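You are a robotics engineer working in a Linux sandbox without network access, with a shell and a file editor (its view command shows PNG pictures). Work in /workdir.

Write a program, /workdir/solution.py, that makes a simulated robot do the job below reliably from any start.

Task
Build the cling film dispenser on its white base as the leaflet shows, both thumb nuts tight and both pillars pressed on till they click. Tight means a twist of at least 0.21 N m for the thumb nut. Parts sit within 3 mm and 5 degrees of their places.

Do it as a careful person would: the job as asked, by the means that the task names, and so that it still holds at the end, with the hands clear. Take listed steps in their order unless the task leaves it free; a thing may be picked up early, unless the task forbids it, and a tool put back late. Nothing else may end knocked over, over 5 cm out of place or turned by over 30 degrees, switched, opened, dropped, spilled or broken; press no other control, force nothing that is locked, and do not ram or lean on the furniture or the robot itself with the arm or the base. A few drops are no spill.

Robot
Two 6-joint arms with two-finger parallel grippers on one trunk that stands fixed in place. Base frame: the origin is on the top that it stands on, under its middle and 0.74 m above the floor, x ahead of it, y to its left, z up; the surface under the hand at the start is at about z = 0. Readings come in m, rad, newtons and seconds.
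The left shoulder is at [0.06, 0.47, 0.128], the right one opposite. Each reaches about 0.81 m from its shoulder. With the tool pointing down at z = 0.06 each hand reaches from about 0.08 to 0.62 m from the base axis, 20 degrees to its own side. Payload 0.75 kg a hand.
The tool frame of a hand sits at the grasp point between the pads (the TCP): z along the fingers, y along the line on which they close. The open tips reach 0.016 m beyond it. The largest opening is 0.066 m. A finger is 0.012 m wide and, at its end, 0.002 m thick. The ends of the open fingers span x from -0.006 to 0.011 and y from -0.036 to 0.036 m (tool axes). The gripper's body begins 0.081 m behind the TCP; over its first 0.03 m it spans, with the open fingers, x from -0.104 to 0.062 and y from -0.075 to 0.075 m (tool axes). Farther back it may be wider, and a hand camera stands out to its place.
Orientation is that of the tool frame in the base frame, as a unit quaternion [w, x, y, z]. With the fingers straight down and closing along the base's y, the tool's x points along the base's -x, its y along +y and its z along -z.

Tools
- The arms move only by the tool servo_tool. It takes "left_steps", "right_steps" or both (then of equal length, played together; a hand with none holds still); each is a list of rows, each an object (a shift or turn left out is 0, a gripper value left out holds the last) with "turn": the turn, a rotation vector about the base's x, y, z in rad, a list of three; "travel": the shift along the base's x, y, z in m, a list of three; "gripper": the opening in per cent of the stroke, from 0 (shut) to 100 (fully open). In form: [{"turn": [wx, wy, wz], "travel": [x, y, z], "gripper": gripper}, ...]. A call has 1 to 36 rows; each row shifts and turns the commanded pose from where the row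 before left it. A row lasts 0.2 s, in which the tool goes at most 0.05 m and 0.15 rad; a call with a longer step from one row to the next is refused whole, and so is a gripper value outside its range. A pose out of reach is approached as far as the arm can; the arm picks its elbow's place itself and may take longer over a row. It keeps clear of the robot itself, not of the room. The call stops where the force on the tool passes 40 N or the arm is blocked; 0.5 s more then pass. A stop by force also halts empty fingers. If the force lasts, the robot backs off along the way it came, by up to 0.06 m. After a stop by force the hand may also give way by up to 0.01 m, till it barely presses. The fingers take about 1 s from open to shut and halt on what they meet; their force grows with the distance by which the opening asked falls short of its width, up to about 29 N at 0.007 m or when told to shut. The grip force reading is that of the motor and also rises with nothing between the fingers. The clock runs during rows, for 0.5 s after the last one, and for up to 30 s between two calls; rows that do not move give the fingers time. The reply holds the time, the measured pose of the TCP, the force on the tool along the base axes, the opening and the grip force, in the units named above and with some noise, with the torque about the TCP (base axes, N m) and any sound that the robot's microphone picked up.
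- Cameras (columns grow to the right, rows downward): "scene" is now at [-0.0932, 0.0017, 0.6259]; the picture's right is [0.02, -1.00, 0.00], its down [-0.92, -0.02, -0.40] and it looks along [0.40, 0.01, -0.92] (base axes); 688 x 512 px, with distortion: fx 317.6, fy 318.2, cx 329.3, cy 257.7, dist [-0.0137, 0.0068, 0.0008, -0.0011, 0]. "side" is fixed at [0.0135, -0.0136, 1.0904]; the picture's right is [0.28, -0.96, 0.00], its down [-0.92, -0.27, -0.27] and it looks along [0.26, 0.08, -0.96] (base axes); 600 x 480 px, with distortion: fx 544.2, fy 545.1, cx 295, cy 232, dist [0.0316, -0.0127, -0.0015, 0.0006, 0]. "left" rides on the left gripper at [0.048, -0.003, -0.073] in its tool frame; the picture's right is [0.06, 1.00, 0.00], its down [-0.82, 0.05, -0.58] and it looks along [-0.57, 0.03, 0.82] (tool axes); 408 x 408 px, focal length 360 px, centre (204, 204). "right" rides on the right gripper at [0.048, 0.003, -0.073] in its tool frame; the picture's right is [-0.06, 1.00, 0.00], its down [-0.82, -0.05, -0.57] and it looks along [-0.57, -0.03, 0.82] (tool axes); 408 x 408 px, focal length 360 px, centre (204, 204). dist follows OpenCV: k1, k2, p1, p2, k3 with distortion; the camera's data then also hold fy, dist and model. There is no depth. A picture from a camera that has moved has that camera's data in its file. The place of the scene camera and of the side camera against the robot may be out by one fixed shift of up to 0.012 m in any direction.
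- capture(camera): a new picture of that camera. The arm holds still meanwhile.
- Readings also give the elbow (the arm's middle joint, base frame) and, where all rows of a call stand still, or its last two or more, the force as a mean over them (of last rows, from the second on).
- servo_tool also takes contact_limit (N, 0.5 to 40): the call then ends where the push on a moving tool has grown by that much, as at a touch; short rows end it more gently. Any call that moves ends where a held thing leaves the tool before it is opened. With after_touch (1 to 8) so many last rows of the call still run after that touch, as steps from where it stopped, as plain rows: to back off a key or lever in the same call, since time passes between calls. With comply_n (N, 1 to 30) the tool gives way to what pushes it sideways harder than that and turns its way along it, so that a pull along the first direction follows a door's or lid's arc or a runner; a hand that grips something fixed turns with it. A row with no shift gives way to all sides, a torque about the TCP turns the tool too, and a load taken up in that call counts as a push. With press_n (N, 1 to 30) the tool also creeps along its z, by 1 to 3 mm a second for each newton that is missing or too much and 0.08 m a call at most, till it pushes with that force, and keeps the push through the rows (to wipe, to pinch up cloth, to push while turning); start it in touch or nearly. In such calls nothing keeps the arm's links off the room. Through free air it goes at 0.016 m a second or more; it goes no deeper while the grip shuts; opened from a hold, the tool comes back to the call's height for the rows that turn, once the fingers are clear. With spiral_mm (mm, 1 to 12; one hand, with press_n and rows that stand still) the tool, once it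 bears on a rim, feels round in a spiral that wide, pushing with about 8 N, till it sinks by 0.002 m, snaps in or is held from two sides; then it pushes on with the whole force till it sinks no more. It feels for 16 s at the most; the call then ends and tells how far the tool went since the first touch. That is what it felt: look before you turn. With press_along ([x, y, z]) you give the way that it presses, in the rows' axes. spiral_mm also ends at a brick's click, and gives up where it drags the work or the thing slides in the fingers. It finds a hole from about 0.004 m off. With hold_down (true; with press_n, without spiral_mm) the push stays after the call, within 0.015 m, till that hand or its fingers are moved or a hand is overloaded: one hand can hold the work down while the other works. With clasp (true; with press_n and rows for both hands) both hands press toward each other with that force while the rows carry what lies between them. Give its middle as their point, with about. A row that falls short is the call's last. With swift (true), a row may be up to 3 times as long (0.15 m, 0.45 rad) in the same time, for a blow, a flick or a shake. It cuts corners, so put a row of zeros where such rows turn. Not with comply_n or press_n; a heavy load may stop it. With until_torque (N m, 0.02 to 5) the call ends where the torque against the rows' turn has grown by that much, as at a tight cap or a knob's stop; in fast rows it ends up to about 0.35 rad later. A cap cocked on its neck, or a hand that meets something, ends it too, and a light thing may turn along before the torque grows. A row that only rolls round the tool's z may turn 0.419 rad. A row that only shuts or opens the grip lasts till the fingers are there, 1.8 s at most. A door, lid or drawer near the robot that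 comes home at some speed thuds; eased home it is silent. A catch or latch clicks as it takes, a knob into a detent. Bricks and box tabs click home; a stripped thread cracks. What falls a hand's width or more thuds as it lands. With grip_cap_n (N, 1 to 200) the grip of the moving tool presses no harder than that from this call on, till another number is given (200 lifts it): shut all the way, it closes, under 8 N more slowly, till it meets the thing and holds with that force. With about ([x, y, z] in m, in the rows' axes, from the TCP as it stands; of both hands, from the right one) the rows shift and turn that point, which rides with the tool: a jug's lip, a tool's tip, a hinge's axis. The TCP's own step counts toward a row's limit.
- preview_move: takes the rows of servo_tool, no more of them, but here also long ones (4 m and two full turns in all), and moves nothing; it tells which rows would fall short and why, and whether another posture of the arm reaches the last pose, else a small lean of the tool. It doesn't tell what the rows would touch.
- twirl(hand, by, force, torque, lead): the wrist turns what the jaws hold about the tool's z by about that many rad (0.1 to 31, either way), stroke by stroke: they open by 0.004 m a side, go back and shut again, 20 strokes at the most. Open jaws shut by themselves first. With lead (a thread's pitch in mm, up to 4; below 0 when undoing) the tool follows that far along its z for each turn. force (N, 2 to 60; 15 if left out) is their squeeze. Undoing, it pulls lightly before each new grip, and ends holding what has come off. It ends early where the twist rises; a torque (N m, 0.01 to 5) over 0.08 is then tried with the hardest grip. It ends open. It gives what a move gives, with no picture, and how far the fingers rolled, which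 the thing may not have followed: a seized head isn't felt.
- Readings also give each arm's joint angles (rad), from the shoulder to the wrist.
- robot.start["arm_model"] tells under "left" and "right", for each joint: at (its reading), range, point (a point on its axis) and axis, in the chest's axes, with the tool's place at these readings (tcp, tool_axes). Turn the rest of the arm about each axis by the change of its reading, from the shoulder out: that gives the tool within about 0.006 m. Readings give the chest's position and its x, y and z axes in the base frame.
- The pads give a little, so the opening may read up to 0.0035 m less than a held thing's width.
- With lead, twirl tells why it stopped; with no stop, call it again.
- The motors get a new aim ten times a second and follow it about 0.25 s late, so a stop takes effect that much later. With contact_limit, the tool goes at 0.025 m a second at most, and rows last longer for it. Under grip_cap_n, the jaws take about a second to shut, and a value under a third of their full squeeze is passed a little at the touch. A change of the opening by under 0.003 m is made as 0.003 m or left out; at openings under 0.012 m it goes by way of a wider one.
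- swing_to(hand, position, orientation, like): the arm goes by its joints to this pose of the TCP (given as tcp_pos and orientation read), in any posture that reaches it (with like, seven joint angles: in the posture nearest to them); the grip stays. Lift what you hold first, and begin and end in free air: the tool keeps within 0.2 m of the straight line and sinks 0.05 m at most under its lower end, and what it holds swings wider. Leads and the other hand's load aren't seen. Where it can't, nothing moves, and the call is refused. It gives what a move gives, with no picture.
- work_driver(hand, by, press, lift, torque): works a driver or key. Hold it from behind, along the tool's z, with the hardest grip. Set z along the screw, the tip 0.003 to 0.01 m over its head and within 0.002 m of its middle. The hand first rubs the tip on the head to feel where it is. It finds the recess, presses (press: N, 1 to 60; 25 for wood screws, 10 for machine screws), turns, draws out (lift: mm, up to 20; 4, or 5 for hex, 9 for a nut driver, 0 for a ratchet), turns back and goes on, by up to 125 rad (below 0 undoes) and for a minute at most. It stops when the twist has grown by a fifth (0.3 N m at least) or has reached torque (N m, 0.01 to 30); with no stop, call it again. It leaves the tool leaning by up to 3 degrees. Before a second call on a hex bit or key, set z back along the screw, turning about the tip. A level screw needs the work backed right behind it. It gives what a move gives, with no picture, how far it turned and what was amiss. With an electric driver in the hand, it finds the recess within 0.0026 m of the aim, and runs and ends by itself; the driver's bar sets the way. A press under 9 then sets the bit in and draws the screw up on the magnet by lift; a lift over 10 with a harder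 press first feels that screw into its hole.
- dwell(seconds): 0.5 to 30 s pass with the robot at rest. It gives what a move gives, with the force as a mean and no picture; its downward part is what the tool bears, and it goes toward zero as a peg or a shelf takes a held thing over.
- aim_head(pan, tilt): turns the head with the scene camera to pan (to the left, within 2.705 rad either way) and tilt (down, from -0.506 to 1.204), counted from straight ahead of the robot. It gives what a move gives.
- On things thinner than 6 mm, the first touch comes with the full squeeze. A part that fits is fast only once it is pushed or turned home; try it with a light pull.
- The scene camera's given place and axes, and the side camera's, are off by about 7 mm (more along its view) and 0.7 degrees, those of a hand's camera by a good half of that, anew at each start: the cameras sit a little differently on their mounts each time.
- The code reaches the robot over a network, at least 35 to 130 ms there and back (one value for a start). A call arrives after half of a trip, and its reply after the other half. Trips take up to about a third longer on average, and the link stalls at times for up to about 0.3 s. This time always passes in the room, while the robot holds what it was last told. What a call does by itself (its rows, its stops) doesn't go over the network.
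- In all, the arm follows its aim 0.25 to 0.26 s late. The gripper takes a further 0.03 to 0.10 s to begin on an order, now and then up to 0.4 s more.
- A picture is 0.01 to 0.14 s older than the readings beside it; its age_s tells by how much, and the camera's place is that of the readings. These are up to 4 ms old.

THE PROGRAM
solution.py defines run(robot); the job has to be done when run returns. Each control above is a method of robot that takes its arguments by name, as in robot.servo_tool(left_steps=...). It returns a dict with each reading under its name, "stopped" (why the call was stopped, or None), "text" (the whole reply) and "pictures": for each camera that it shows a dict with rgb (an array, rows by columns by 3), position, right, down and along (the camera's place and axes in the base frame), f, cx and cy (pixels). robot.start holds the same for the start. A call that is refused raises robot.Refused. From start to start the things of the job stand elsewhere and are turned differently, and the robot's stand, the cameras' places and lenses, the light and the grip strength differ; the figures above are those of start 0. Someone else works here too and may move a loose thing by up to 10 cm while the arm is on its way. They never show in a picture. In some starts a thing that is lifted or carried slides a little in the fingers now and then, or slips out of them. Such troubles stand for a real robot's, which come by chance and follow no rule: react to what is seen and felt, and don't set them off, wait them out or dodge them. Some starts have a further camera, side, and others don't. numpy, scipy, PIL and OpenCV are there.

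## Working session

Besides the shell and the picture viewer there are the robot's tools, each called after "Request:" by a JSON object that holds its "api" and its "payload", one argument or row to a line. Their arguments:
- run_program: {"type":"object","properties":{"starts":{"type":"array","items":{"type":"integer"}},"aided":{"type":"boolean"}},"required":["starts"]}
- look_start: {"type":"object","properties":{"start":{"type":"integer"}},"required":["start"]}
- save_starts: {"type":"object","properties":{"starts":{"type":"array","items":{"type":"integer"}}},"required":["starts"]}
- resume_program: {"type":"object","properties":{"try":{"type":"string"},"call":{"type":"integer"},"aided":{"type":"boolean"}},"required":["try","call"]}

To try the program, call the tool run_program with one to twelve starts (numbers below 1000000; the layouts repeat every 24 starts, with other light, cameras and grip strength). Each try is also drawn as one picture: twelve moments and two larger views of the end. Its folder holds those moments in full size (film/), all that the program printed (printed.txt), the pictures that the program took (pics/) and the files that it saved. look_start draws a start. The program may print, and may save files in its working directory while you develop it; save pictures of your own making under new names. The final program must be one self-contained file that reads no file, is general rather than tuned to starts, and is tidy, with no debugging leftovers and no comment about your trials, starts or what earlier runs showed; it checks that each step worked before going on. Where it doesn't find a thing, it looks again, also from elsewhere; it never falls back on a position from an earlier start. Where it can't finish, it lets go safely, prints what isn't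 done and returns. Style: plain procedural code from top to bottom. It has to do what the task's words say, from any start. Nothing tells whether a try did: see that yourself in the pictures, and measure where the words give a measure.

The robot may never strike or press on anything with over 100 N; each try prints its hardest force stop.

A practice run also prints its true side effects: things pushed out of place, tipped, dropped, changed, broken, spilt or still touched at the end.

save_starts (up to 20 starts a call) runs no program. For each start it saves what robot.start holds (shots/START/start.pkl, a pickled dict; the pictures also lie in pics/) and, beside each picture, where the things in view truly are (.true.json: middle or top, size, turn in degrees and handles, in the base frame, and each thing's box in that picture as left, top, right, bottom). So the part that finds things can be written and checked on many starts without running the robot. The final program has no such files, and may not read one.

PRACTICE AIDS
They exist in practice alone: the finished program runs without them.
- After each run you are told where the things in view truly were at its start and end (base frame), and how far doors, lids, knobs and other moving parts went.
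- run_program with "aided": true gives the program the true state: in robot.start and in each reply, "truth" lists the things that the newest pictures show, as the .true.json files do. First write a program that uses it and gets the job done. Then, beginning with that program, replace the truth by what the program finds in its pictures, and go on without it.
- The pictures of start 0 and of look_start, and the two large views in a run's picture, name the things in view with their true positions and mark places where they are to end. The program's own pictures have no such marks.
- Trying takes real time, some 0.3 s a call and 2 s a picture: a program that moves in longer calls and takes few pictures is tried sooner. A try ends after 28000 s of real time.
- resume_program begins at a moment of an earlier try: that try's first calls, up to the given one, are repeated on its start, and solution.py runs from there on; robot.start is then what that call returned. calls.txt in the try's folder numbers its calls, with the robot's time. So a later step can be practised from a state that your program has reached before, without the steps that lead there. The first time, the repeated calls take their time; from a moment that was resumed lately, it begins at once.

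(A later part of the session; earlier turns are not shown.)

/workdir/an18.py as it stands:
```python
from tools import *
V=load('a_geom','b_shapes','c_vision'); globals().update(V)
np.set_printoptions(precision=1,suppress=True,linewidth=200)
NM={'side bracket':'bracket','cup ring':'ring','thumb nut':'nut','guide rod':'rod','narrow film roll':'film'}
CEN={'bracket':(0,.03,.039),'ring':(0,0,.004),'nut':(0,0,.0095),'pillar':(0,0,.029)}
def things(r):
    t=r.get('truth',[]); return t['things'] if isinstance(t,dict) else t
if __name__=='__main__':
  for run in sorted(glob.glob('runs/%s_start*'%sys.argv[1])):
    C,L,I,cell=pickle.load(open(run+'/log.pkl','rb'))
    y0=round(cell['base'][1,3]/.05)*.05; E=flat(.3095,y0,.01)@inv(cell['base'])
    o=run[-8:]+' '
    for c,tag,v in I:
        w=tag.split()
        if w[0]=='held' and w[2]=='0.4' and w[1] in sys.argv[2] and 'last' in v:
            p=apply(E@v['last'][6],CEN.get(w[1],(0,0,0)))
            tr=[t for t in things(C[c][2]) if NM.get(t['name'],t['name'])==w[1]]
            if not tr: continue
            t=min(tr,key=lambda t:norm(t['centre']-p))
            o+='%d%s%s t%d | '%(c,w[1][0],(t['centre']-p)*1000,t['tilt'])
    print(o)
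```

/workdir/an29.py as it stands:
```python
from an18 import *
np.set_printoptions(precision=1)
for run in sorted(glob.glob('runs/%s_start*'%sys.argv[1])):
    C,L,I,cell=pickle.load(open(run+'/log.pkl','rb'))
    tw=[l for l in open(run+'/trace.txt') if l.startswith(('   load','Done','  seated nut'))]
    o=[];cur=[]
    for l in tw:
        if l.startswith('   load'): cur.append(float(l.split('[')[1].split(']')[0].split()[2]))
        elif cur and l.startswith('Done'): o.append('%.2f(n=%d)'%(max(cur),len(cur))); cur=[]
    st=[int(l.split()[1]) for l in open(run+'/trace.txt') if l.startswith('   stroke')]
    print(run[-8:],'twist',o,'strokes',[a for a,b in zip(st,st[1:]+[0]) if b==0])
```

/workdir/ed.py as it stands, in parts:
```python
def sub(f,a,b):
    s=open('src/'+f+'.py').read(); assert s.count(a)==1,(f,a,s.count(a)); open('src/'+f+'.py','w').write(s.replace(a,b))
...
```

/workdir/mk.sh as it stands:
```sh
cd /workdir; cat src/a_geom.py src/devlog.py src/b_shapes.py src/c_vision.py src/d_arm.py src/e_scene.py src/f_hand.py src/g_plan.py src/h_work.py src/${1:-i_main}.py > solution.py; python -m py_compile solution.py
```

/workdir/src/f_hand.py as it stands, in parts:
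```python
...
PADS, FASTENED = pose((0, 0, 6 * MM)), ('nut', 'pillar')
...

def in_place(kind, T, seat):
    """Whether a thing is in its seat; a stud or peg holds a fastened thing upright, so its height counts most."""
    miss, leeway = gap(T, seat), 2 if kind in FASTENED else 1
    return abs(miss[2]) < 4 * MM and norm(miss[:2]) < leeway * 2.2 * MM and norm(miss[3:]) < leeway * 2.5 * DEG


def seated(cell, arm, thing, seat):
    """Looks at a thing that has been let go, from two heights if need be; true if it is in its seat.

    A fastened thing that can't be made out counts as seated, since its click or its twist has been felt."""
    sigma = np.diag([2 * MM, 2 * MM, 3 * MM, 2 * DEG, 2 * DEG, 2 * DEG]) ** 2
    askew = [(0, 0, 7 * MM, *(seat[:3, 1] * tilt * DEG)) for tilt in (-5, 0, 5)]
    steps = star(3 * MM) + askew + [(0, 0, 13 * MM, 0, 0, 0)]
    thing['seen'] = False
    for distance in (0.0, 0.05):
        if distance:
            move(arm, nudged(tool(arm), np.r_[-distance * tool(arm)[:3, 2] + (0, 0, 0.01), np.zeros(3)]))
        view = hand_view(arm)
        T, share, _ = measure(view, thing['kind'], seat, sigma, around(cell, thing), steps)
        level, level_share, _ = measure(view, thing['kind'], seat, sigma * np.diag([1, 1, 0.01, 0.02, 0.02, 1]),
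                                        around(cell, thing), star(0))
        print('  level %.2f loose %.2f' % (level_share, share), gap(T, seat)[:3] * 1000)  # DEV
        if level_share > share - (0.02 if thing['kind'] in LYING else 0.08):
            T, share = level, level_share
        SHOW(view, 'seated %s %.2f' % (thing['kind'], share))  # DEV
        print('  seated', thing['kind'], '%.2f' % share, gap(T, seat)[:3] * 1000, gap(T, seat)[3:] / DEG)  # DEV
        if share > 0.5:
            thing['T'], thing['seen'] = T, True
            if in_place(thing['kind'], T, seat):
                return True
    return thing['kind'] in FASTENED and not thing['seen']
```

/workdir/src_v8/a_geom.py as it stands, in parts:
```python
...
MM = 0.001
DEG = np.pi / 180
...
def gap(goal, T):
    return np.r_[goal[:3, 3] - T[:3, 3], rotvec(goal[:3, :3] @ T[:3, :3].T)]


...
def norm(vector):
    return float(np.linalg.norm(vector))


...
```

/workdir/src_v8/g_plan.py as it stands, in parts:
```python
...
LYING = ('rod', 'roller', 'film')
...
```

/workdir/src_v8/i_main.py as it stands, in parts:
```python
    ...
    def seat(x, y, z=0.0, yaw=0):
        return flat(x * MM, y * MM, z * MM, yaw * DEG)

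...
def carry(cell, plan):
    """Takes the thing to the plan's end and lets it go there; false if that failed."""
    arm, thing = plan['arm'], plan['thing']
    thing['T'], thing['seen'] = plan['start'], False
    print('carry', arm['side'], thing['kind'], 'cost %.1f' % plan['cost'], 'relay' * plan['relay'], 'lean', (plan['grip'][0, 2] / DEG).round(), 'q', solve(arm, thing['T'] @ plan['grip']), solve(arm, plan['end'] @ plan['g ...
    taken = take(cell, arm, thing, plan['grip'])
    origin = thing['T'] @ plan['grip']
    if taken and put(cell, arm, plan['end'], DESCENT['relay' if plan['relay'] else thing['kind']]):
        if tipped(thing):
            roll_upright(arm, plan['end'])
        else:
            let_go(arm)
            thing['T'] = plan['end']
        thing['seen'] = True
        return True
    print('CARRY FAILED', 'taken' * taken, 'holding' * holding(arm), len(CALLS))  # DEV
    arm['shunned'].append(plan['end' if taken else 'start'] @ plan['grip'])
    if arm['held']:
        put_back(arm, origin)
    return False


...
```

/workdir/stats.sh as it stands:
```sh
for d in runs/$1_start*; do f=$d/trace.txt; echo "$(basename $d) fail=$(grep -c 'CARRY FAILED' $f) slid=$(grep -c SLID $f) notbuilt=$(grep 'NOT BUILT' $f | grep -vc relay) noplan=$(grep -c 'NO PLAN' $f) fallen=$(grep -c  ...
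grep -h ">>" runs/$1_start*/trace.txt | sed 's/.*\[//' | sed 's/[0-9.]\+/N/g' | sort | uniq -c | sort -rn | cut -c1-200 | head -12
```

```bash
cd /workdir && grep -H "  seated \(rod\|roller\|film\)" runs/029_*/trace.txt | sed 's/[][]/ /g; s/runs\///; s/\/trace.txt://' | awk '{printf "%s %s %s x%6.2f y%6.2f z%6.2f\n",$1,$3,$4,$5,$6,$7}' | paste - - ; timeout 500 python an47.py 2>&1 | tail -90
```

```text
029_start103 roller 1.00 x  0.10 y -1.91 z  0.05	029_start103 roller 1.00 x  0.17 y -1.94 z  0.05
029_start103 rod 1.00 x  0.66 y -0.64 z -0.02	029_start103 rod 1.00 x  1.43 y -0.14 z -0.00
029_start103 film 0.97 x  0.89 y -0.87 z  0.07	029_start104 roller 1.00 x  0.15 y  0.04 z  0.00
029_start104 roller 1.00 x  0.19 y -1.65 z  0.04	029_start104 rod 1.00 x -0.50 y  0.49 z -0.10
029_start104 rod 1.00 x  1.11 y  0.96 z -0.05	029_start104 film 1.00 x  0.60 y -0.42 z  0.05
029_start105 roller 1.00 x -0.07 y -0.16 z  0.01	029_start105 roller 1.00 x  0.04 y -1.80 z  0.05
029_start105 rod 0.98 x -0.35 y -0.46 z  0.02	029_start105 rod 1.00 x  0.46 y  0.54 z  0.02
029_start105 film 1.00 x  0.37 y -1.07 z  0.03	029_start106 roller 1.00 x -0.20 y  0.10 z -0.00
029_start106 roller 1.00 x -0.09 y -0.51 z  0.02	029_start106 rod 1.00 x -0.21 y -0.72 z  0.06
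029_start106 rod 1.00 x  0.41 y  0.80 z  0.02	029_start106 film 1.00 x  0.05 y -0.64 z  0.04
029_start107 roller 1.00 x  0.11 y  0.39 z -0.01	029_start107 roller 1.00 x  0.23 y  0.34 z -0.01
029_start107 rod 1.00 x -0.04 y  0.38 z -0.04	029_start107 rod 1.00 x  0.69 y  0.88 z  0.04
029_start107 film 1.00 x  0.78 y -0.31 z  0.04	029_start108 roller 1.00 x -0.17 y  1.06 z -0.03
029_start108 roller 1.00 x -0.10 y  1.65 z -0.04	029_start108 rod 1.00 x -0.26 y  1.72 z -0.04
029_start108 rod 1.00 x  0.63 y  1.33 z -0.05	029_start108 film 0.99 x  0.20 y -0.71 z -0.05
029_start109 roller 1.00 x -0.09 y  0.24 z -0.01	029_start109 roller 1.00 x -0.18 y -0.68 z  0.01
029_start109 rod 0.93 x  0.58 y -0.07 z  0.19	029_start109 rod 1.00 x  0.31 y -0.33 z  0.02
029_start109 film 1.00 x -0.14 y  0.92 z -0.06	029_start110 roller 1.00 x -0.08 y -0.72 z  0.02
029_start110 roller 1.00 x  0.04 y -0.92 z  0.03	029_start110 rod 0.99 x -0.88 y  1.47 z -0.06
029_start110 rod 1.00 x  0.87 y -0.70 z  0.01	029_start110 film 1.00 x  0.21 y -0.92 z  0.07
029_start111 roller 1.00 x  0.22 y -1.25 z  0.03	029_start111 roller 1.00 x  0.25 y -0.70 z  0.02
029_start111 rod 1.00 x  0.11 y -0.55 z  0.00	029_start111 rod 1.00 x  1.19 y -1.55 z  0.04
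029_start111 film 1.00 x  0.77 y -0.02 z  0.02	029_start112 roller 1.00 x -0.01 y -0.09 z -0.02
029_start112 roller 1.00 x -0.07 y  0.76 z -0.02	029_start112 rod 0.97 x -0.24 y  1.87 z -0.04
029_start112 rod 1.00 x  0.29 y  0.51 z  0.07	029_start112 film 0.99 x -0.06 y -0.77 z -0.01
029_start113 roller 1.00 x -0.21 y  0.04 z -0.02	029_start113 roller 1.00 x -0.25 y -0.07 z  0.01
029_start113 rod 1.00 x  0.03 y  1.05 z -0.04	029_start113 rod 1.00 x  0.77 y -2.10 z  0.13
029_start113 rod 1.00 x  0.88 y -2.13 z  0.05	029_start113 rod 1.00 x  0.44 y  0.27 z  0.06
029_start113 film 1.00 x  0.35 y  0.48 z -0.06	029_start114 roller 1.00 x -0.09 y  1.30 z -0.05
029_start114 roller 1.00 x -0.15 y -1.74 z  0.05	029_start114 rod 0.99 x  0.06 y  1.16 z -0.12
029_start114 rod 1.00 x  0.23 y  1.01 z  0.02	029_start114 film 1.00 x  0.35 y -1.33 z  0.07
029_start103 far roller [-1.   -0.63 -0.78  0.95 -1.76  1.    0.37]
029_start103 near roller [-1.   -0.87 -1.05  0.99 -1.84  1.    0.57]
029_start103 far rod [-1.   -0.63  0.66  0.93 -0.65  1.   -0.68]
029_start103 near rod [ 1.    0.32  0.78  0.96 -0.12  1.    0.06]
029_start103 film roll [ 0.    0.26  0.06  0.98 -1.28  1.    0.47]
029_start104 far roller [ 0.    0.8   1.43  1.    0.11  1.   -0.35]
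029_start104 near roller [-2.   -1.27 -0.79  1.   -1.66  1.   -0.05]
029_start104 far rod [ 0.    0.03  1.53  0.96  0.49  1.   -0.82]
029_start104 near rod [ 1.    1.24  1.74  0.97  0.97  1.   -0.16]
029_start104 film roll [-1.    0.64  0.23  0.99 -0.81  0.98 -0.22]
029_start105 far roller [ 0.    0.16  0.43  0.99 -0.1   1.   -0.35]
029_start105 near roller [-1.   -1.06 -0.97  1.   -1.72  1.   -0.19]
029_start105 far rod [-1.   -0.55  0.44  0.96 -0.46  0.98 -0.31]
029_start105 near rod [1.   1.23 1.5  0.95 0.6  1.   0.25]
029_start105 film roll [-1.   -0.76 -0.6   0.97 -1.47  0.98  0.23]
029_start106 far roller [ 0.   -0.17 -0.3   1.    0.2   1.    0.19]
029_start106 near roller [ 0.   -0.09 -0.13  1.   -0.42  1.   -0.07]
029_start106 far rod [ 0.    0.32  0.87  0.98 -0.73  1.    0.11]
029_start106 near rod [1.   1.06 1.41 0.97 0.84 0.99 0.28]
029_start106 film roll [-1.   -0.44 -0.03  1.   -1.    0.99 -0.44]
029_start107 far roller [ 0.    0.02  0.39  1.    0.33  1.   -0.79]
029_start107 near roller [ 0.    0.06  0.42  0.99  0.3   1.   -0.61]
029_start107 far rod [ 0.    0.1   0.97  0.96  0.39  1.   -0.18]
029_start107 near rod [ 1.    0.86  1.56  0.96  0.96  1.   -0.05]
029_start107 film roll [ 0.    0.44 -0.06  0.98 -0.72  0.98 -0.16]
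029_start108 far roller [ 0.   -0.08  0.57  1.    0.9   1.   -0.88]
029_start108 near roller [ 1.    0.59  1.63  1.    1.58  1.   -1.07]
029_start108 far rod [ 1.    0.63  2.29  0.96  1.71  1.   -0.87]
029_start108 near rod [ 1.    0.96  1.84  0.96  1.37  0.99 -0.14]
029_start108 film roll [-1.   -0.8  -0.98  0.97 -1.33  1.   -0.96]
029_start109 far roller [ 0.   -0.52  0.09  0.98  0.23  1.   -0.59]
029_start109 near roller [-1.   -1.12 -0.45  1.   -0.74  1.   -0.7 ]
029_start109 near rod [ 0.    0.25  0.71  0.96 -0.29  1.    0.5 ]
029_start109 film roll [ 0.    0.14 -0.03  0.97  0.25  0.98 -1.46]
029_start110 far roller [ 0.   -0.44 -0.18  0.98 -0.6   1.   -0.39]
029_start110 near roller [-1.   -0.9  -0.6   1.   -0.77  1.   -0.43]
029_start110 far rod [ 2.   -0.19  1.76  1.    1.47  0.99 -1.11]
029_start110 near rod [-1.   -0.31  0.97  0.95 -0.69  1.   -0.45]
029_start110 film roll [-1.   -0.85 -0.38  0.95 -1.3   0.98 -0.3 ]
029_start111 far roller [-1.   -0.59 -0.48  1.   -1.28  1.   -0.25]
029_start111 near roller [ 0.   -0.83 -0.68  0.96 -0.71  1.   -0.11]
029_start111 far rod [-1.   -0.52 -0.05  0.95 -0.55  1.    0.19]
029_start111 near rod [-1.   -0.85 -0.79  0.97 -1.42  1.    0.52]
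029_start111 film roll [ 0.   -0.32 -0.59  0.98 -0.69  0.98 -0.98]
029_start112 far roller [-1.   -0.86 -0.98  0.99 -0.24  1.    0.5 ]
029_start112 near roller [ 1.    1.04  0.81  0.99  0.6   1.   -0.58]
029_start112 far rod [ 1.   -0.25  2.07  0.92  1.86  0.97 -1.04]
029_start112 near rod [0.   0.74 0.53 0.97 0.51 1.   0.16]
029_start112 film roll [-2.   -0.86  0.88  1.   -1.45  1.   -0.9 ]
029_start113 far roller [ 0.   -0.75  0.1   0.97 -0.05  1.   -0.79]
029_start113 near roller [ 0.   -0.27 -0.07  0.99 -0.05  1.    0.25]
029_start113 far rod [ 0.   -0.9   1.53  0.92  1.05  1.   -0.95]
029_start113 near rod [ 0.   -0.59 -0.59  0.96  0.26  1.    0.6 ]
029_start113 film roll [-1.   -0.73 -0.32  0.97 -0.12  1.   -0.87]
029_start114 far roller [ 0.    0.59  1.14  1.    1.33  1.   -0.96]
029_start114 near roller [-2.   -0.9  -0.59  0.99 -1.78  1.   -0.61]
029_start114 far rod [ 0.    0.9   1.65  0.94  1.17  0.99 -1.51]
029_start114 near rod [1.   1.05 1.38 0.95 1.   1.   0.07]
029_start114 film roll [-2.   -1.05 -1.46  0.97 -1.97  0.99 -0.65]
030_start109 far roller [ 0.   -1.28  2.06  0.99  0.26  1.   -0.86]
030_start109 near roller [1.   0.71 2.28 1.   1.8  1.   0.44]
030_start109 far rod [-1.   -2.07  1.46  0.94  0.77  0.99 -0.9 ]
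030_start109 near rod [ 1.    1.15  1.74  0.95 -0.3   1.    0.19]
030_start109 film roll [ 1.    0.85  0.03  0.95  1.3   1.   -0.12]
030_start114 far roller [-2.   -0.42 -1.92  0.97 -1.93  1.   -0.92]
030_start114 near roller [ 0.    0.17  0.68  0.99  0.31  1.   -0.42]
030_start114 far rod [ 0.    3.7   1.71  0.94  1.73  1.   -0.49]
030_start114 near rod [ 1.   -0.91  1.6   0.94  0.3   1.    0.17]
030_start114 film roll [ 0.    0.04 -0.24  0.99 -0.16  0.99 -0.52]
030_start2 far roller [-1.   -1.    0.79  1.    0.66  1.    0.11]
030_start2 near roller [-1.   -0.18 -0.12  0.98 -0.65  1.    0.03]
030_start2 far rod [ 0.    1.24  2.58  0.95  0.69  0.99 -0.48]
030_start2 near rod [-1.   -0.78  0.15  0.97 -0.88  1.    0.21]
030_start2 film roll [ 2.    0.82  0.    0.93  1.07  0.98 -0.55]
030_start4 far roller [-1.    0.5  -0.8   1.   -0.49  1.    0.4 ]
030_start4 near roller [-1.   -0.31 -0.12  0.99  0.64  1.    1.33]
030_start4 far rod [-2.   -0.23  0.44  0.96 -1.04  0.98 -1.28]
030_start4 near rod [-1.    1.83  0.22  0.98 -0.5   1.    0.35]
030_start4 film roll [-1.   -1.12 -0.44  0.93 -0.46  1.   -0.54]
030_start107 far roller [ 2.   -0.09  1.63  0.99  1.98  1.   -0.58]
030_start107 near roller [3.   0.69 3.11 0.99 2.54 1.   0.46]
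roller 34 ['chain -0.01+-0.81', 'level held 0.46+-0.63', 'seated 0.18+-0.62'] share min 0.9473684210526315
rod 31 ['chain 0.19+-1.15', 'level held 1.02+-0.76', 'seated 0.24+-0.72'] share min 0.9166666666666666
film 16 ['chain 0.27+-0.62', 'level held 0.26+-1.02', 'seated -0.14+-0.57'] share min 0.9285714285714286
```

```bash
cd /workdir && cp -r src src_v9 && python - <<'EOF'
from ed import *
sub('f_hand','''def in_place(kind, T, seat):
    """Whether a thing is in its seat; a stud or peg holds a fastened thing upright, so its height counts most."""
    miss, leeway = gap(T, seat), 2 if kind in FASTENED else 1
    return abs(miss[2]) < 4 * MM and norm(miss[:2]) < leeway * 2.2 * MM and norm(miss[3:]) < leeway * 2.5 * DEG
''','''def in_place(thing, seat):
    """Whether a thing is in its seat.

    A stud or peg holds a fastened thing upright, so its height counts most. Nothing holds a lying thing along its
    axis, so it gets a margin there, which shrinks each time it has to be laid in again."""
    miss, leeway = gap(thing['T'], seat), 2 if thing['kind'] in FASTENED else 1
    if thing['kind'] in LYING:
        miss[:3] = miss[:3] @ seat[:3, :3] * (max(1.4 - 0.15 * thing['carries'], 0.85), 0.5, 1)
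    return abs(miss[2]) < 4 * MM and norm(miss[:2]) < leeway * 2.2 * MM and norm(miss[3:]) < leeway * 2.5 * DEG
''')
sub('f_hand','''            if in_place(thing['kind'], T, seat):
                return True
    return thing['kind'] in FASTENED and not thing['seen']
''','''            if in_place(thing, seat) or (thing['kind'] in LYING and share > 0.9):
                break
    return in_place(thing, seat) if thing['seen'] else thing['kind'] in FASTENED
''')
sub('i_main','''    thing['T'], thing['seen'] = plan['start'], False
''','''    thing.update(T=plan['start'], seen=False, carries=thing.get('carries', 0) + 1)
''')
EOF
grep -n "in_place" src/*.py; cat ed.py; cat src/inject.py
```

```text
src/f_hand.py:223:def in_place(thing, seat):
src/f_hand.py:256:            if in_place(thing, seat) or (thing['kind'] in LYING and share > 0.9):
src/f_hand.py:258:    return in_place(thing, seat) if thing['seen'] else thing['kind'] in FASTENED
def sub(f,a,b):
    s=open('src/'+f+'.py').read(); assert s.count(a)==1,(f,a,s.count(a)); open('src/'+f+'.py','w').write(s.replace(a,b))
def cut(f,a,b,new):
    s=open('src/'+f+'.py').read(); i=s.index(a); j=s.index(b,i) if b else len(s); open('src/'+f+'.py','w').write(s[:i]+new+s[j:])


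# fault injection for practice only  # DEV
import random
SCRIPT = {}
def report(arm, kind, what):
    r = arm['robot'].dwell(seconds=1.0)
    names = {'bracket': 'side bracket', 'ring': 'cup ring', 'nut': 'thumb nut', 'rod': 'guide rod', 'film': 'narrow film roll'}
    r = arm['robot'].capture(camera='scene')
    print('INJECT', what, kind, [(t['centre'], t['yaw'], t['tilt']) for t in r.get('truth', []) if t['name'] == names.get(kind, kind)], len(CALLS))
def drop(arm, what):
    kind = arm['held']['kind']
    play(arm, [arm['aim']] * 4, min(0.066, arm['width'] + 0.006))
    play(arm, [raised(arm['aim'], 0.03)] * 2)
    set_fingers(arm, 0)
    report(arm, kind, what)
plain_take, plain_line_up = take, line_up
def take(cell, arm, thing, grip):
    ok = plain_take(cell, arm, thing, grip)
    todo = SCRIPT.get(thing['kind'], [])
    if ok and todo and not tipped(thing):
        if todo[0] == 'pick':
            todo.pop(0); rise(arm, 0.008); drop(arm, 'pick'); return False
        if todo[0] == 'bias':
            todo.pop(0); b = random.choice((-1, 1)) * random.uniform(2.5, 4.5) * MM; print('INJECT bias', b * 1000)
            arm['grasp'] = arm['grasp'] @ pose((b, 0, 0)) @ pose(axes=rot((0, b * 6.0, 0)))
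        elif todo[0] == 'none':
            todo.pop(0)
        elif todo[0] == 'tip':
            todo.pop(0)
            T = tool(arm) @ arm['grasp']
            axis = T[:3, 0] * 42 * DEG if thing['kind'] == 'bracket' else tool(arm)[:3, 1] * (30 if thing['kind'] == 'pillar' else 60) * DEG
            T = raised(pose(T[:3, 3], rot(axis) @ T[:3, :3]), -0.03 if thing['kind'] != 'nut' else 0.0)
            if move(arm, T @ inv(arm['grasp']), 0.04):
                play(arm, [arm['aim']] * 5, 0.05); rise(arm, 0.05); set_fingers(arm, 0); report(arm, thing['kind'], 'tip'); return False
    return ok
def line_up(cell, arm, seat, height, first_grasp):
    kind = arm['held']['kind']; todo = SCRIPT.get(kind, [])
    if todo and todo[0] == 'seat' and not tipped(arm['held']) and height > 0.011:
        todo.pop(0)
        travel(arm, pose((random.gauss(0, 0.002), random.gauss(0, 0.002), random.uniform(0, 0.02))) @ raised(seat @ inv(arm['grasp']), height))
        drop(arm, 'seat'); return False
    if todo and todo[0] == 'beside':
        todo.pop(0)
        spot = pose((random.choice((-1, 1)) * 0.029, random.gauss(0, 0.003), 0)) @ seat @ inv(arm['grasp'])
        travel(arm, raised(spot, 0.03)); move(arm, raised(spot, -0.03), 0.04)
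        drop(arm, 'beside'); return False
    return plain_line_up(cell, arm, seat, height, first_grasp)
```

```bash
cd /workdir && bash mk.sh && grep -c INJECT solution.py
```

```text
0
```

Request:
{"api": "run_program", "payload": {
  "starts": [115,116,117,118,119,120,121,122,123,124,125,126]
}}

```text
start 115: the program ran to its end; ended at 1526 s after 718 calls; force stops 0; side effects: none; picture: runs/032_start115/film.png
truly, at the start (base frame, m): side bracket middle [0.362, -0.196, 0.039], turned 87.0 degrees; side bracket middle [0.45, -0.347, 0.039], turned -88.0 degrees; cup ring middle [0.293, -0.407, 0.018], turned -94.0 degrees; roller middle [0.309, 0.405, 0.026], turned -87.0 degrees; guide rod middle [0.254, 0.402, 0.026], turned -87.0 degrees; roller middle [0.371, 0.409, 0.026], turned -87.0 degrees; guide rod middle [0.426, 0.412, 0.026], turned -87.0 degrees; narrow film roll middle [0.498, 0.415, 0.037], turned -87.0 degrees; thumb nut middle [0.253, -0.228, 0.01], turned -114.0 degrees; pillar middle [0.139, -0.165, 0.029], turned -52.0 degrees; thumb nut middle [0.082, -0.217, 0.01], turned -102.0 degrees; pillar middle [0.26, -0.17, 0.029], turned -90.0 degrees; roller rack middle [0.382, 0.409, 0.016], turned -87.0 degrees; leaflet middle [0.568, 0.019, 0.133], turned -88.0 degrees
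truly, at the end (base frame, m): side bracket middle [0.365, 0.173, 0.049], turned 90.0 degrees; side bracket middle [0.366, -0.073, 0.049], turned -90.0 degrees; cup ring middle [0.242, 0.05, 0.059], turned -90.0 degrees; roller middle [0.388, 0.049, 0.077], turned -90.0 degrees; guide rod middle [0.313, 0.05, 0.077], turned -90.0 degrees; roller middle [0.344, 0.049, 0.077], turned -90.0 degrees; guide rod middle [0.418, 0.05, 0.077], turned -90.0 degrees; narrow film roll middle [0.366, 0.051, 0.113], turned -90.0 degrees; thumb nut middle [0.366, -0.088, 0.026], turned -107.0 degrees; pillar middle [0.242, -0.018, 0.039], turned -54.0 degrees; thumb nut middle [0.366, 0.188, 0.026], turned -122.0 degrees; pillar middle [0.242, 0.118, 0.039], turned -74.0 degrees; ring stand middle [0.293, -0.407, 0.007], turned -94.0 degrees; roller rack middle [0.382, 0.409, 0.016], turned -87.0 degrees
The dispenser is built.

start 116: the program ran to its end; ended at 1594 s after 748 calls; force stops 0; side effects: none; picture: runs/032_start116/film.png
truly, at the start (base frame, m): side bracket middle [0.372, -0.164, 0.039], turned 83.0 degrees; side bracket middle [0.378, -0.286, 0.039], turned -97.0 degrees; cup ring middle [0.203, -0.339, 0.018], turned -92.0 degrees; roller middle [0.333, 0.39, 0.026], turned -93.0 degrees; guide rod middle [0.278, 0.393, 0.026], turned -93.0 degrees; roller middle [0.395, 0.386, 0.026], turned -93.0 degrees; guide rod middle [0.449, 0.383, 0.026], turned -93.0 degrees; narrow film roll middle [0.522, 0.379, 0.037], turned -93.0 degrees; thumb nut middle [0.222, -0.107, 0.01], turned -84.0 degrees; pillar middle [0.277, -0.106, 0.029], turned -90.0 degrees; thumb nut middle [0.08, -0.156, 0.01], turned -95.0 degrees; pillar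 middle [0.264, -0.215, 0.029], turned -105.0 degrees; leaflet middle [0.579, 0.043, 0.133], turned -88.0 degrees; roller rack middle [0.405, 0.386, 0.016], turned -93.0 degrees; ring stand middle [0.203, -0.339, 0.007], turned -92.0 degrees
truly, at the end (base frame, m): side bracket middle [0.367, 0.223, 0.049], turned 90.0 degrees; side bracket middle [0.366, -0.023, 0.049], turned -90.0 degrees; cup ring middle [0.242, 0.1, 0.059], turned 90.0 degrees; roller middle [0.345, 0.1, 0.077], turned -90.0 degrees; guide rod middle [0.313, 0.101, 0.077], turned -90.0 degrees; roller middle [0.387, 0.1, 0.077], turned -90.0 degrees; guide rod middle [0.419, 0.101, 0.077], turned -90.0 degrees; narrow film roll middle [0.366, 0.102, 0.113], turned -90.0 degrees; thumb nut middle [0.366, 0.238, 0.026], turned -74.0 degrees; pillar middle [0.242, 0.168, 0.039], turned -63.0 degrees; thumb nut middle [0.366, -0.038, 0.026], turned 178.0 degrees; pillar middle [0.242, 0.032, 0.039], turned -92.0 degrees; ring stand middle [0.203, -0.339, 0.007], turned -92.0 degrees; roller rack middle [0.405, 0.386, 0.016], turned -93.0 degrees
The dispenser is built.

start 117: the program ran to its end; ended at 1583 s after 762 calls; force stops 0; side effects: none; picture: runs/032_start117/film.png
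truly, at the start (base frame, m): side bracket middle [0.37, -0.197, 0.039], turned 94.0 degrees; side bracket middle [0.428, -0.343, 0.039], turned -52.0 degrees; cup ring middle [0.246, -0.404, 0.018], turned -105.0 degrees; roller middle [0.369, 0.375, 0.026], turned -103.0 degrees; guide rod middle [0.315, 0.387, 0.026], turned -103.0 degrees; roller middle [0.429, 0.361, 0.026], turned -103.0 degrees; guide rod middle [0.483, 0.349, 0.026], turned -103.0 degrees; narrow film roll middle [0.553, 0.333, 0.037], turned -103.0 degrees; thumb nut middle [0.104, -0.039, 0.01], turned -84.0 degrees; pillar middle [0.151, -0.044, 0.029], turned -62.0 degrees; thumb nut middle [0.068, -0.147, 0.01], turned -56.0 degrees; pillar middle [0.146, -0.167, 0.029], turned -71.0 degrees; roller rack middle [0.44, 0.359, 0.016], turned -103.0 degrees; leaflet middle [0.581, -0.001, 0.133], turned -91.0 degrees; ring stand middle [0.246, -0.404, 0.007], turned -105.0 degrees
truly, at the end (base frame, m): side bracket middle [0.367, 0.173, 0.049], turned 90.0 degrees; side bracket middle [0.366, -0.074, 0.049], turned -90.0 degrees; cup ring middle [0.243, 0.05, 0.059], turned 90.0 degrees; roller middle [0.388, 0.05, 0.077], turned -90.0 degrees; guide rod middle [0.314, 0.049, 0.077], turned -90.0 degrees; roller middle [0.345, 0.05, 0.077], turned -90.0 degrees; guide rod middle [0.419, 0.049, 0.077], turned -90.0 degrees; narrow film roll middle [0.366, 0.051, 0.113], turned 90.0 degrees; thumb nut middle [0.366, 0.188, 0.026], turned -72.0 degrees; pillar middle [0.242, 0.118, 0.039], turned -30.0 degrees; thumb nut middle [0.366, -0.088, 0.026], turned -101.0 degrees; pillar middle [0.242, -0.018, 0.039], turned -72.0 degrees; ring stand middle [0.246, -0.404, 0.007], turned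 -105.0 degrees; roller rack middle [0.44, 0.358, 0.016], turned -103.0 degrees
The dispenser is built.

start 118: the program ran to its end; ended at 1552 s after 766 calls; force stops 0; side effects: none; picture: runs/032_start118/film.png
truly, at the start (base frame, m): side bracket middle [0.373, -0.132, 0.039], turned 81.0 degrees; side bracket middle [0.428, -0.264, 0.039], turned -110.0 degrees; cup ring middle [0.205, -0.337, 0.018], turned -93.0 degrees; roller middle [0.365, 0.448, 0.026], turned -92.0 degrees; guide rod middle [0.31, 0.449, 0.026], turned -92.0 degrees; roller middle [0.427, 0.446, 0.026], turned -92.0 degrees; guide rod middle [0.482, 0.445, 0.026], turned -92.0 degrees; narrow film roll middle [0.555, 0.443, 0.037], turned -92.0 degrees; thumb nut middle [0.124, -0.1, 0.01], turned -118.0 degrees; pillar middle [0.14, -0.026, 0.029], turned -127.0 degrees; thumb nut middle [0.258, -0.147, 0.01], turned -88.0 degrees; pillar middle [0.26, -0.188, 0.029], turned -85.0 degrees; leaflet middle [0.566, 0.066, 0.133], turned -91.0 degrees; roller rack middle [0.438, 0.446, 0.016], turned -92.0 degrees; ring stand middle [0.205, -0.337, 0.007], turned -93.0 degrees
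truly, at the end (base frame, m): side bracket middle [0.366, 0.222, 0.049], turned 90.0 degrees; side bracket middle [0.365, -0.024, 0.049], turned -90.0 degrees; cup ring middle [0.243, 0.101, 0.059], turned 90.0 degrees; roller middle [0.387, 0.1, 0.077], turned -90.0 degrees; guide rod middle [0.313, 0.1, 0.077], turned -90.0 degrees; roller middle [0.345, 0.1, 0.077], turned -90.0 degrees; guide rod middle [0.419, 0.098, 0.077], turned -90.0 degrees; narrow film roll middle [0.366, 0.1, 0.113], turned -90.0 degrees; thumb nut middle [0.366, 0.238, 0.026], turned -146.0 degrees; pillar middle [0.242, 0.168, 0.039], turned -114.0 degrees; thumb nut middle [0.366, -0.038, 0.026], turned -118.0 degrees; pillar middle [0.242, 0.032, 0.039], turned -71.0 degrees; roller rack middle [0.437, 0.446, 0.016], turned -91.0 degrees; ring stand middle [0.205, -0.337, 0.007], turned -93.0 degrees
The dispenser is built.

start 119: the program ran to its end; ended at 1605 s after 780 calls; force stops 0; side effects: none; picture: runs/032_start119/film.png
truly, at the start (base frame, m): side bracket middle [0.367, -0.234, 0.039], turned 91.0 degrees; side bracket middle [0.46, -0.336, 0.039], turned -88.0 degrees; cup ring middle [0.245, -0.405, 0.018], turned -110.0 degrees; roller middle [0.283, 0.399, 0.026], turned -104.0 degrees; guide rod middle [0.23, 0.412, 0.026], turned -104.0 degrees; roller middle [0.344, 0.384, 0.026], turned -104.0 degrees; guide rod middle [0.397, 0.37, 0.026], turned -104.0 degrees; narrow film roll middle [0.467, 0.353, 0.037], turned -104.0 degrees; thumb nut middle [0.165, -0.176, 0.01], turned -110.0 degrees; pillar middle [0.245, -0.183, 0.029], turned -70.0 degrees; thumb nut middle [0.261, -0.275, 0.01], turned -113.0 degrees; pillar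 middle [0.294, -0.16, 0.029], turned -57.0 degrees; roller rack middle [0.354, 0.381, 0.016], turned -104.0 degrees; leaflet middle [0.573, -0.029, 0.133], turned -89.0 degrees; ring stand middle [0.245, -0.405, 0.007], turned -110.0 degrees
truly, at the end (base frame, m): side bracket middle [0.367, 0.173, 0.049], turned 90.0 degrees; side bracket middle [0.367, -0.073, 0.049], turned -90.0 degrees; cup ring middle [0.243, 0.05, 0.059], turned 90.0 degrees; roller middle [0.346, 0.05, 0.077], turned -90.0 degrees; guide rod middle [0.313, 0.051, 0.077], turned -90.0 degrees; roller middle [0.388, 0.05, 0.077], turned -90.0 degrees; guide rod middle [0.419, 0.05, 0.077], turned -90.0 degrees; narrow film roll middle [0.367, 0.05, 0.113], turned -90.0 degrees; thumb nut middle [0.366, 0.188, 0.026], turned -106.0 degrees; pillar middle [0.242, 0.118, 0.039], turned -53.0 degrees; thumb nut middle [0.366, -0.088, 0.026], turned -106.0 degrees; pillar middle [0.242, -0.018, 0.039], turned -45.0 degrees; ring stand middle [0.245, -0.405, 0.007], turned -110.0 degrees; roller rack middle [0.354, 0.381, 0.016], turned -104.0 degrees
The dispenser is built.

start 120: the program ran to its end; ended at 1494 s after 732 calls; force stops 0; side effects: none; picture: runs/032_start120/film.png
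truly, at the start (base frame, m): side bracket middle [0.371, -0.148, 0.039], turned 87.0 degrees; side bracket middle [0.374, -0.319, 0.039], turned -124.0 degrees; cup ring middle [0.195, -0.322, 0.018], turned -72.0 degrees; roller middle [0.328, 0.403, 0.026], turned -89.0 degrees; guide rod middle [0.273, 0.402, 0.026], turned -89.0 degrees; roller middle [0.39, 0.404, 0.026], turned -89.0 degrees; guide rod middle [0.445, 0.404, 0.026], turned -89.0 degrees; narrow film roll middle [0.518, 0.405, 0.037], turned -89.0 degrees; thumb nut middle [0.067, -0.061, 0.01], turned -98.0 degrees; pillar middle [0.255, -0.105, 0.029], turned -73.0 degrees; thumb nut middle [0.072, -0.112, 0.01], turned -83.0 degrees; pillar middle [0.314, -0.227, 0.029], turned -95.0 degrees; roller rack middle [0.401, 0.404, 0.016], turned -89.0 degrees; leaflet middle [0.568, -0.097, 0.133], turned -91.0 degrees; ring stand middle [0.195, -0.322, 0.007], turned -72.0 degrees
truly, at the end (base frame, m): side bracket middle [0.366, 0.223, 0.049], turned 90.0 degrees; side bracket middle [0.365, -0.023, 0.049], turned -90.0 degrees; cup ring middle [0.242, 0.1, 0.059], turned 90.0 degrees; roller middle [0.387, 0.099, 0.077], turned -90.0 degrees; guide rod middle [0.313, 0.1, 0.077], turned -90.0 degrees; roller middle [0.344, 0.1, 0.077], turned -90.0 degrees; guide rod middle [0.419, 0.101, 0.077], turned -90.0 degrees; narrow film roll middle [0.366, 0.099, 0.113], turned -90.0 degrees; thumb nut middle [0.366, -0.038, 0.026], turned -122.0 degrees; pillar middle [0.242, 0.168, 0.039], turned -62.0 degrees; thumb nut middle [0.366, 0.238, 0.026], turned -157.0 degrees; pillar middle [0.242, 0.032, 0.039], turned -67.0 degrees; roller rack middle [0.4, 0.404, 0.016], turned -89.0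 degrees; ring stand middle [0.195, -0.322, 0.007], turned -72.0 degrees
The dispenser is built.

start 121: the program ran to its end; ended at 1498 s after 705 calls; force stops 0; side effects: none; picture: runs/032_start121/film.png
truly, at the start (base frame, m): side bracket middle [0.361, -0.277, 0.039], turned 85.0 degrees; side bracket middle [0.419, -0.382, 0.039], turned -95.0 degrees; cup ring middle [0.241, -0.492, 0.018], turned -113.0 degrees; roller middle [0.154, 0.248, 0.026], turned -87.0 degrees; guide rod middle [0.099, 0.245, 0.026], turned -87.0 degrees; roller middle [0.215, 0.252, 0.026], turned -87.0 degrees; guide rod middle [0.27, 0.255, 0.026], turned -87.0 degrees; narrow film roll middle [0.343, 0.259, 0.037], turned -87.0 degrees; thumb nut middle [0.194, -0.267, 0.01], turned -99.0 degrees; pillar middle [0.244, -0.28, 0.029], turned -93.0 degrees; thumb nut middle [0.127, -0.287, 0.01], turned -88.0 degrees; pillar middle [0.245, -0.363, 0.029], turned -83.0 degrees; roller rack middle [0.226, 0.252, 0.016], turned -87.0 degrees; leaflet middle [0.573, -0.075, 0.133], turned -86.0 degrees; ring stand middle [0.241, -0.492, 0.007], turned -113.0 degrees
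truly, at the end (base frame, m): side bracket middle [0.367, 0.073, 0.049], turned 90.0 degrees; side bracket middle [0.366, -0.173, 0.049], turned -90.0 degrees; cup ring middle [0.242, -0.049, 0.059], turned 90.0 degrees; roller middle [0.388, -0.051, 0.077], turned -90.0 degrees; guide rod middle [0.314, -0.05, 0.077], turned -90.0 degrees; roller middle [0.345, -0.05, 0.077], turned -90.0 degrees; guide rod middle [0.419, -0.048, 0.077], turned -90.0 degrees; narrow film roll middle [0.367, -0.048, 0.113], turned -90.0 degrees; thumb nut middle [0.366, -0.188, 0.026], turned -54.0 degrees; pillar middle [0.242, -0.118, 0.039], turned -78.0 degrees; thumb nut middle [0.366, 0.088, 0.026], turned -95.0 degrees; pillar middle [0.242, 0.018, 0.039], turned -38.0 degrees; ring stand middle [0.241, -0.492, 0.007], turned -113.0 degrees; roller rack middle [0.225, 0.252, 0.016], turned -87.0 degrees
The dispenser is built.

start 122: the program ran to its end; ended at 1592 s after 768 calls; force stops 0; side effects: none; picture: runs/032_start122/film.png
truly, at the start (base frame, m): side bracket middle [0.367, -0.219, 0.039], turned 84.0 degrees; side bracket middle [0.45, -0.358, 0.039], turned -116.0 degrees; cup ring middle [0.263, -0.381, 0.018], turned -74.0 degrees; roller middle [0.377, 0.391, 0.026], turned -107.0 degrees; guide rod middle [0.325, 0.407, 0.026], turned -107.0 degrees; roller middle [0.437, 0.374, 0.026], turned -107.0 degrees; guide rod middle [0.489, 0.358, 0.026], turned -107.0 degrees; narrow film roll middle [0.559, 0.337, 0.037], turned -107.0 degrees; thumb nut middle [0.084, -0.125, 0.01], turned -76.0 degrees; pillar middle [0.154, -0.154, 0.029], turned -122.0 degrees; thumb nut middle [0.181, -0.21, 0.01], turned -82.0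 degrees; pillar middle [0.244, -0.234, 0.029], turned -107.0 degrees; leaflet middle [0.571, -0.043, 0.133], turned -92.0 degrees; roller rack middle [0.447, 0.37, 0.016], turned -107.0 degrees; ring stand middle [0.263, -0.381, 0.007], turned -74.0 degrees
truly, at the end (base frame, m): side bracket middle [0.366, 0.172, 0.049], turned 90.0 degrees; side bracket middle [0.366, -0.073, 0.049], turned -90.0 degrees; cup ring middle [0.241, 0.049, 0.059], turned -90.0 degrees; roller middle [0.388, 0.05, 0.077], turned 90.0 degrees; guide rod middle [0.419, 0.05, 0.077], turned 90.0 degrees; roller middle [0.345, 0.05, 0.077], turned 90.0 degrees; guide rod middle [0.314, 0.05, 0.077], turned 90.0 degrees; narrow film roll middle [0.366, 0.05, 0.113], turned 90.0 degrees; thumb nut middle [0.366, 0.188, 0.026], turned -99.0 degrees; pillar middle [0.242, -0.018, 0.039], turned -136.0 degrees; thumb nut middle [0.366, -0.088, 0.026], turned -105.0 degrees; pillar middle [0.242, 0.118, 0.039], turned -71.0 degrees; ring stand middle [0.263, -0.381, 0.007], turned -74.0 degrees; roller rack middle [0.447, 0.371, 0.016], turned -107.0 degrees
The dispenser is built.

start 123: the program ran to its end; ended at 1607 s after 746 calls; force stops 0; side effects: none; picture: runs/032_start123/film.png
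truly, at the start (base frame, m): side bracket middle [0.376, -0.213, 0.039], turned 83.0 degrees; side bracket middle [0.407, -0.347, 0.039], turned -123.0 degrees; cup ring middle [0.222, -0.374, 0.018], turned -68.0 degrees; roller middle [0.37, 0.361, 0.026], turned -93.0 degrees; guide rod middle [0.315, 0.364, 0.026], turned -93.0 degrees; roller middle [0.432, 0.358, 0.026], turned -93.0 degrees; guide rod middle [0.487, 0.355, 0.026], turned -93.0 degrees; narrow film roll middle [0.559, 0.351, 0.037], turned -93.0 degrees; thumb nut middle [0.1, -0.064, 0.01], turned -123.0 degrees; pillar middle [0.151, -0.132, 0.029], turned -114.0 degrees; thumb nut middle [0.075, -0.204, 0.01], turned -107.0 degrees; pillar middle [0.149, -0.181, 0.029], turned -69.0 degrees; leaflet middle [0.575, 0.007, 0.133], turned -87.0 degrees; roller rack middle [0.443, 0.357, 0.016], turned -93.0 degrees; ring stand middle [0.222, -0.374, 0.007], turned -68.0 degrees
truly, at the end (base frame, m): side bracket middle [0.366, 0.173, 0.049], turned 90.0 degrees; side bracket middle [0.366, -0.073, 0.049], turned -90.0 degrees; cup ring middle [0.242, 0.051, 0.059], turned -90.0 degrees; roller middle [0.388, 0.051, 0.077], turned -90.0 degrees; guide rod middle [0.314, 0.048, 0.077], turned -90.0 degrees; roller middle [0.344, 0.049, 0.077], turned -90.0 degrees; guide rod middle [0.419, 0.049, 0.077], turned -90.0 degrees; narrow film roll middle [0.366, 0.051, 0.113], turned -90.0 degrees; thumb nut middle [0.366, 0.188, 0.026], turned -81.0 degrees; pillar middle [0.242, 0.118, 0.039], turned -98.0 degrees; thumb nut middle [0.366, -0.088, 0.026], turned -140.0 degrees; pillar middle [0.242, -0.018, 0.039], turned -68.0 degrees; ring stand middle [0.222, -0.374, 0.007], turned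 -68.0 degrees; roller rack middle [0.444, 0.357, 0.016], turned -93.0 degrees
The dispenser is built.

start 124: the program ran to its end; ended at 1519 s after 729 calls; force stops 0; side effects: none; picture: runs/032_start124/film.png
truly, at the start (base frame, m): side bracket middle [0.364, -0.228, 0.039], turned 96.0 degrees; side bracket middle [0.462, -0.338, 0.039], turned -107.0 degrees; cup ring middle [0.303, -0.388, 0.018], turned -88.0 degrees; roller middle [0.252, 0.415, 0.026], turned -105.0 degrees; guide rod middle [0.198, 0.429, 0.026], turned -105.0 degrees; roller middle [0.311, 0.399, 0.026], turned -105.0 degrees; guide rod middle [0.365, 0.385, 0.026], turned -105.0 degrees; narrow film roll middle [0.435, 0.367, 0.037], turned -105.0 degrees; thumb nut middle [0.093, -0.066, 0.01], turned -120.0 degrees; pillar middle [0.295, -0.15, 0.029], turned -75.0 degrees; thumb nut middle [0.092, -0.206, 0.01], turned -111.0 degrees; pillar middle [0.243, -0.218, 0.029], turned -87.0 degrees; leaflet middle [0.574, 0.006, 0.133], turned -88.0 degrees; roller rack middle [0.322, 0.396, 0.016], turned -105.0 degrees; ring stand middle [0.303, -0.388, 0.007], turned -88.0 degrees
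truly, at the end (base frame, m): side bracket middle [0.365, 0.173, 0.049], turned 90.0 degrees; side bracket middle [0.366, -0.073, 0.049], turned -90.0 degrees; cup ring middle [0.241, 0.049, 0.059], turned -90.0 degrees; roller middle [0.387, 0.049, 0.077], turned -90.0 degrees; guide rod middle [0.313, 0.05, 0.077], turned -90.0 degrees; roller middle [0.344, 0.049, 0.077], turned -90.0 degrees; guide rod middle [0.418, 0.05, 0.077], turned -90.0 degrees; narrow film roll middle [0.366, 0.05, 0.113], turned -90.0 degrees; thumb nut middle [0.366, 0.188, 0.026], turned -60.0 degrees; pillar middle [0.242, -0.018, 0.039], turned -61.0 degrees; thumb nut middle [0.366, -0.088, 0.026], turned -145.0 degrees; pillar middle [0.242, 0.118, 0.039], turned -74.0 degrees; ring stand middle [0.303, -0.388, 0.007], turned -88.0 degrees; roller rack middle [0.322, 0.396, 0.016], turned -105.0 degrees
The dispenser is built.

start 125: the program ran to its end; ended at 1664 s after 778 calls; force stops 0; side effects: none; picture: runs/032_start125/film.png
truly, at the start (base frame, m): side bracket middle [0.365, -0.217, 0.039], turned 98.0 degrees; side bracket middle [0.434, -0.369, 0.039], turned -111.0 degrees; cup ring middle [0.276, -0.378, 0.018], turned -82.0 degrees; roller middle [0.348, 0.368, 0.026], turned -77.0 degrees; guide rod middle [0.294, 0.356, 0.026], turned -77.0 degrees; roller middle [0.409, 0.381, 0.026], turned -77.0 degrees; guide rod middle [0.462, 0.393, 0.026], turned -77.0 degrees; narrow film roll middle [0.533, 0.409, 0.037], turned -77.0 degrees; thumb nut middle [0.174, -0.185, 0.01], turned -83.0 degrees; pillar middle [0.258, -0.162, 0.029], turned -102.0 degrees; thumb nut middle [0.192, -0.241, 0.01], turned -111.0 degrees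; pillar middle [0.26, -0.216, 0.029], turned -84.0 degrees; roller rack middle [0.419, 0.384, 0.016], turned -77.0 degrees; leaflet middle [0.58, -0.048, 0.133], turned -90.0 degrees; ring stand middle [0.276, -0.378, 0.007], turned -82.0 degrees
truly, at the end (base frame, m): side bracket middle [0.366, 0.173, 0.049], turned 90.0 degrees; side bracket middle [0.366, -0.073, 0.049], turned -90.0 degrees; cup ring middle [0.242, 0.051, 0.059], turned -90.0 degrees; roller middle [0.388, 0.051, 0.077], turned -90.0 degrees; guide rod middle [0.314, 0.05, 0.077], turned -90.0 degrees; roller middle [0.345, 0.051, 0.077], turned -90.0 degrees; guide rod middle [0.419, 0.05, 0.077], turned -90.0 degrees; narrow film roll middle [0.367, 0.05, 0.113], turned -90.0 degrees; thumb nut middle [0.366, 0.188, 0.025], turned -133.0 degrees; pillar middle [0.242, 0.118, 0.039], turned -96.0 degrees; thumb nut middle [0.366, -0.088, 0.026], turned -93.0 degrees; pillar middle [0.242, -0.018, 0.039], turned -53.0 degrees; ring stand middle [0.276, -0.378, 0.007], turned -82.0 degrees; roller rack middle [0.421, 0.384, 0.016], turned -77.0 degrees
The dispenser is built.

start 126: the program ran to its end; ended at 1535 s after 735 calls; force stops 0; side effects: none; picture: runs/032_start126/film.png
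truly, at the start (base frame, m): side bracket middle [0.368, -0.318, 0.039], turned 82.0 degrees; side bracket middle [0.446, -0.466, 0.039], turned -103.0 degrees; cup ring middle [0.268, -0.485, 0.018], turned -81.0 degrees; roller middle [0.188, 0.264, 0.026], turned -79.0 degrees; guide rod middle [0.134, 0.253, 0.026], turned -79.0 degrees; roller middle [0.248, 0.276, 0.026], turned -79.0 degrees; guide rod middle [0.302, 0.286, 0.026], turned -79.0 degrees; narrow film roll middle [0.373, 0.301, 0.037], turned -79.0 degrees; thumb nut middle [0.116, -0.166, 0.01], turned -99.0 degrees; pillar middle [0.142, -0.251, 0.029], turned -115.0 degrees; thumb nut middle [0.212, -0.34, 0.01], turned -82.0 degrees; pillar middle [0.265, -0.335, 0.029], turned -113.0 degrees; roller rack middle [0.259, 0.278, 0.016], turned -79.0 degrees; leaflet middle [0.574, -0.119, 0.133], turned -87.0 degrees; ring stand middle [0.268, -0.485, 0.007], turned -81.0 degrees
truly, at the end (base frame, m): side bracket middle [0.367, 0.073, 0.049], turned 90.0 degrees; side bracket middle [0.365, -0.173, 0.049], turned -90.0 degrees; cup ring middle [0.242, -0.049, 0.059], turned 90.0 degrees; roller middle [0.387, -0.049, 0.077], turned -91.0 degrees; guide rod middle [0.419, -0.048, 0.077], turned -90.0 degrees; roller middle [0.344, -0.05, 0.077], turned -91.0 degrees; guide rod middle [0.313, -0.05, 0.077], turned -90.0 degrees; narrow film roll middle [0.366, -0.048, 0.113], turned -91.0 degrees; thumb nut middle [0.366, 0.088, 0.026], turned -113.0 degrees; pillar middle [0.242, 0.018, 0.039], turned -114.0 degrees; thumb nut middle [0.366, -0.188, 0.026], turned -56.0 degrees; pillar middle [0.242, -0.118, 0.039], turned -84.0 degrees; ring stand middle [0.268, -0.485, 0.007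], turned -81.0 degrees; roller rack middle [0.262, 0.278, 0.016], turned -79.0 degrees
The dispenser is built.
```

```bash
cd /workdir && bash stats.sh 032; for s in 115 116 117 118 119 120 121 122 123 124 125 126; do python an29.py 032_start$s 2>&1 | tail -3; done
```

```text
032_start115 fail=0 slid=1 notbuilt=0 noplan=0 fallen=0 stop=0 bottoms=14 blind=0 descents=14 carries=14 
032_start116 fail=0 slid=0 notbuilt=0 noplan=0 fallen=0 stop=0 bottoms=13 blind=0 descents=13 carries=13 
032_start117 fail=0 slid=2 notbuilt=1 noplan=0 fallen=0 stop=0 bottoms=15 blind=0 descents=15 carries=14 
032_start118 fail=0 slid=3 notbuilt=0 noplan=0 fallen=0 stop=0 bottoms=14 blind=0 descents=14 carries=13 
032_start119 fail=0 slid=1 notbuilt=0 noplan=0 fallen=0 stop=0 bottoms=14 blind=0 descents=14 carries=14 
032_start120 fail=0 slid=0 notbuilt=0 noplan=0 fallen=0 stop=0 bottoms=14 blind=0 descents=14 carries=13 
032_start121 fail=0 slid=0 notbuilt=0 noplan=0 fallen=0 stop=0 bottoms=13 blind=0 descents=13 carries=13 
032_start122 fail=0 slid=2 notbuilt=0 noplan=0 fallen=0 stop=0 bottoms=14 blind=0 descents=15 carries=13 
032_start123 fail=0 slid=0 notbuilt=0 noplan=0 fallen=0 stop=0 bottoms=13 blind=0 descents=15 carries=13 
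032_start124 fail=0 slid=1 notbuilt=0 noplan=0 fallen=0 stop=0 bottoms=13 blind=0 descents=14 carries=13 
032_start125 fail=1 slid=3 notbuilt=1 noplan=0 fallen=0 stop=1 bottoms=14 blind=0 descents=16 carries=15 [bracket CARRY FAILED taken holding 110] 
032_start126 fail=0 slid=0 notbuilt=0 noplan=0 fallen=0 stop=0 bottoms=14 blind=1 descents=14 carries=12 
     24 'heard: snap']
     13 'stopped in row N (left hand): the torque grew by the amount asked; the commanded pose is now the measured one']
     12 'stopped in row N (right hand): the torque grew by the amount asked; the commanded pose is now the measured one']
      1 'stopped in row N (left hand): the held thing left the tool; the commanded pose is now the measured one']
```

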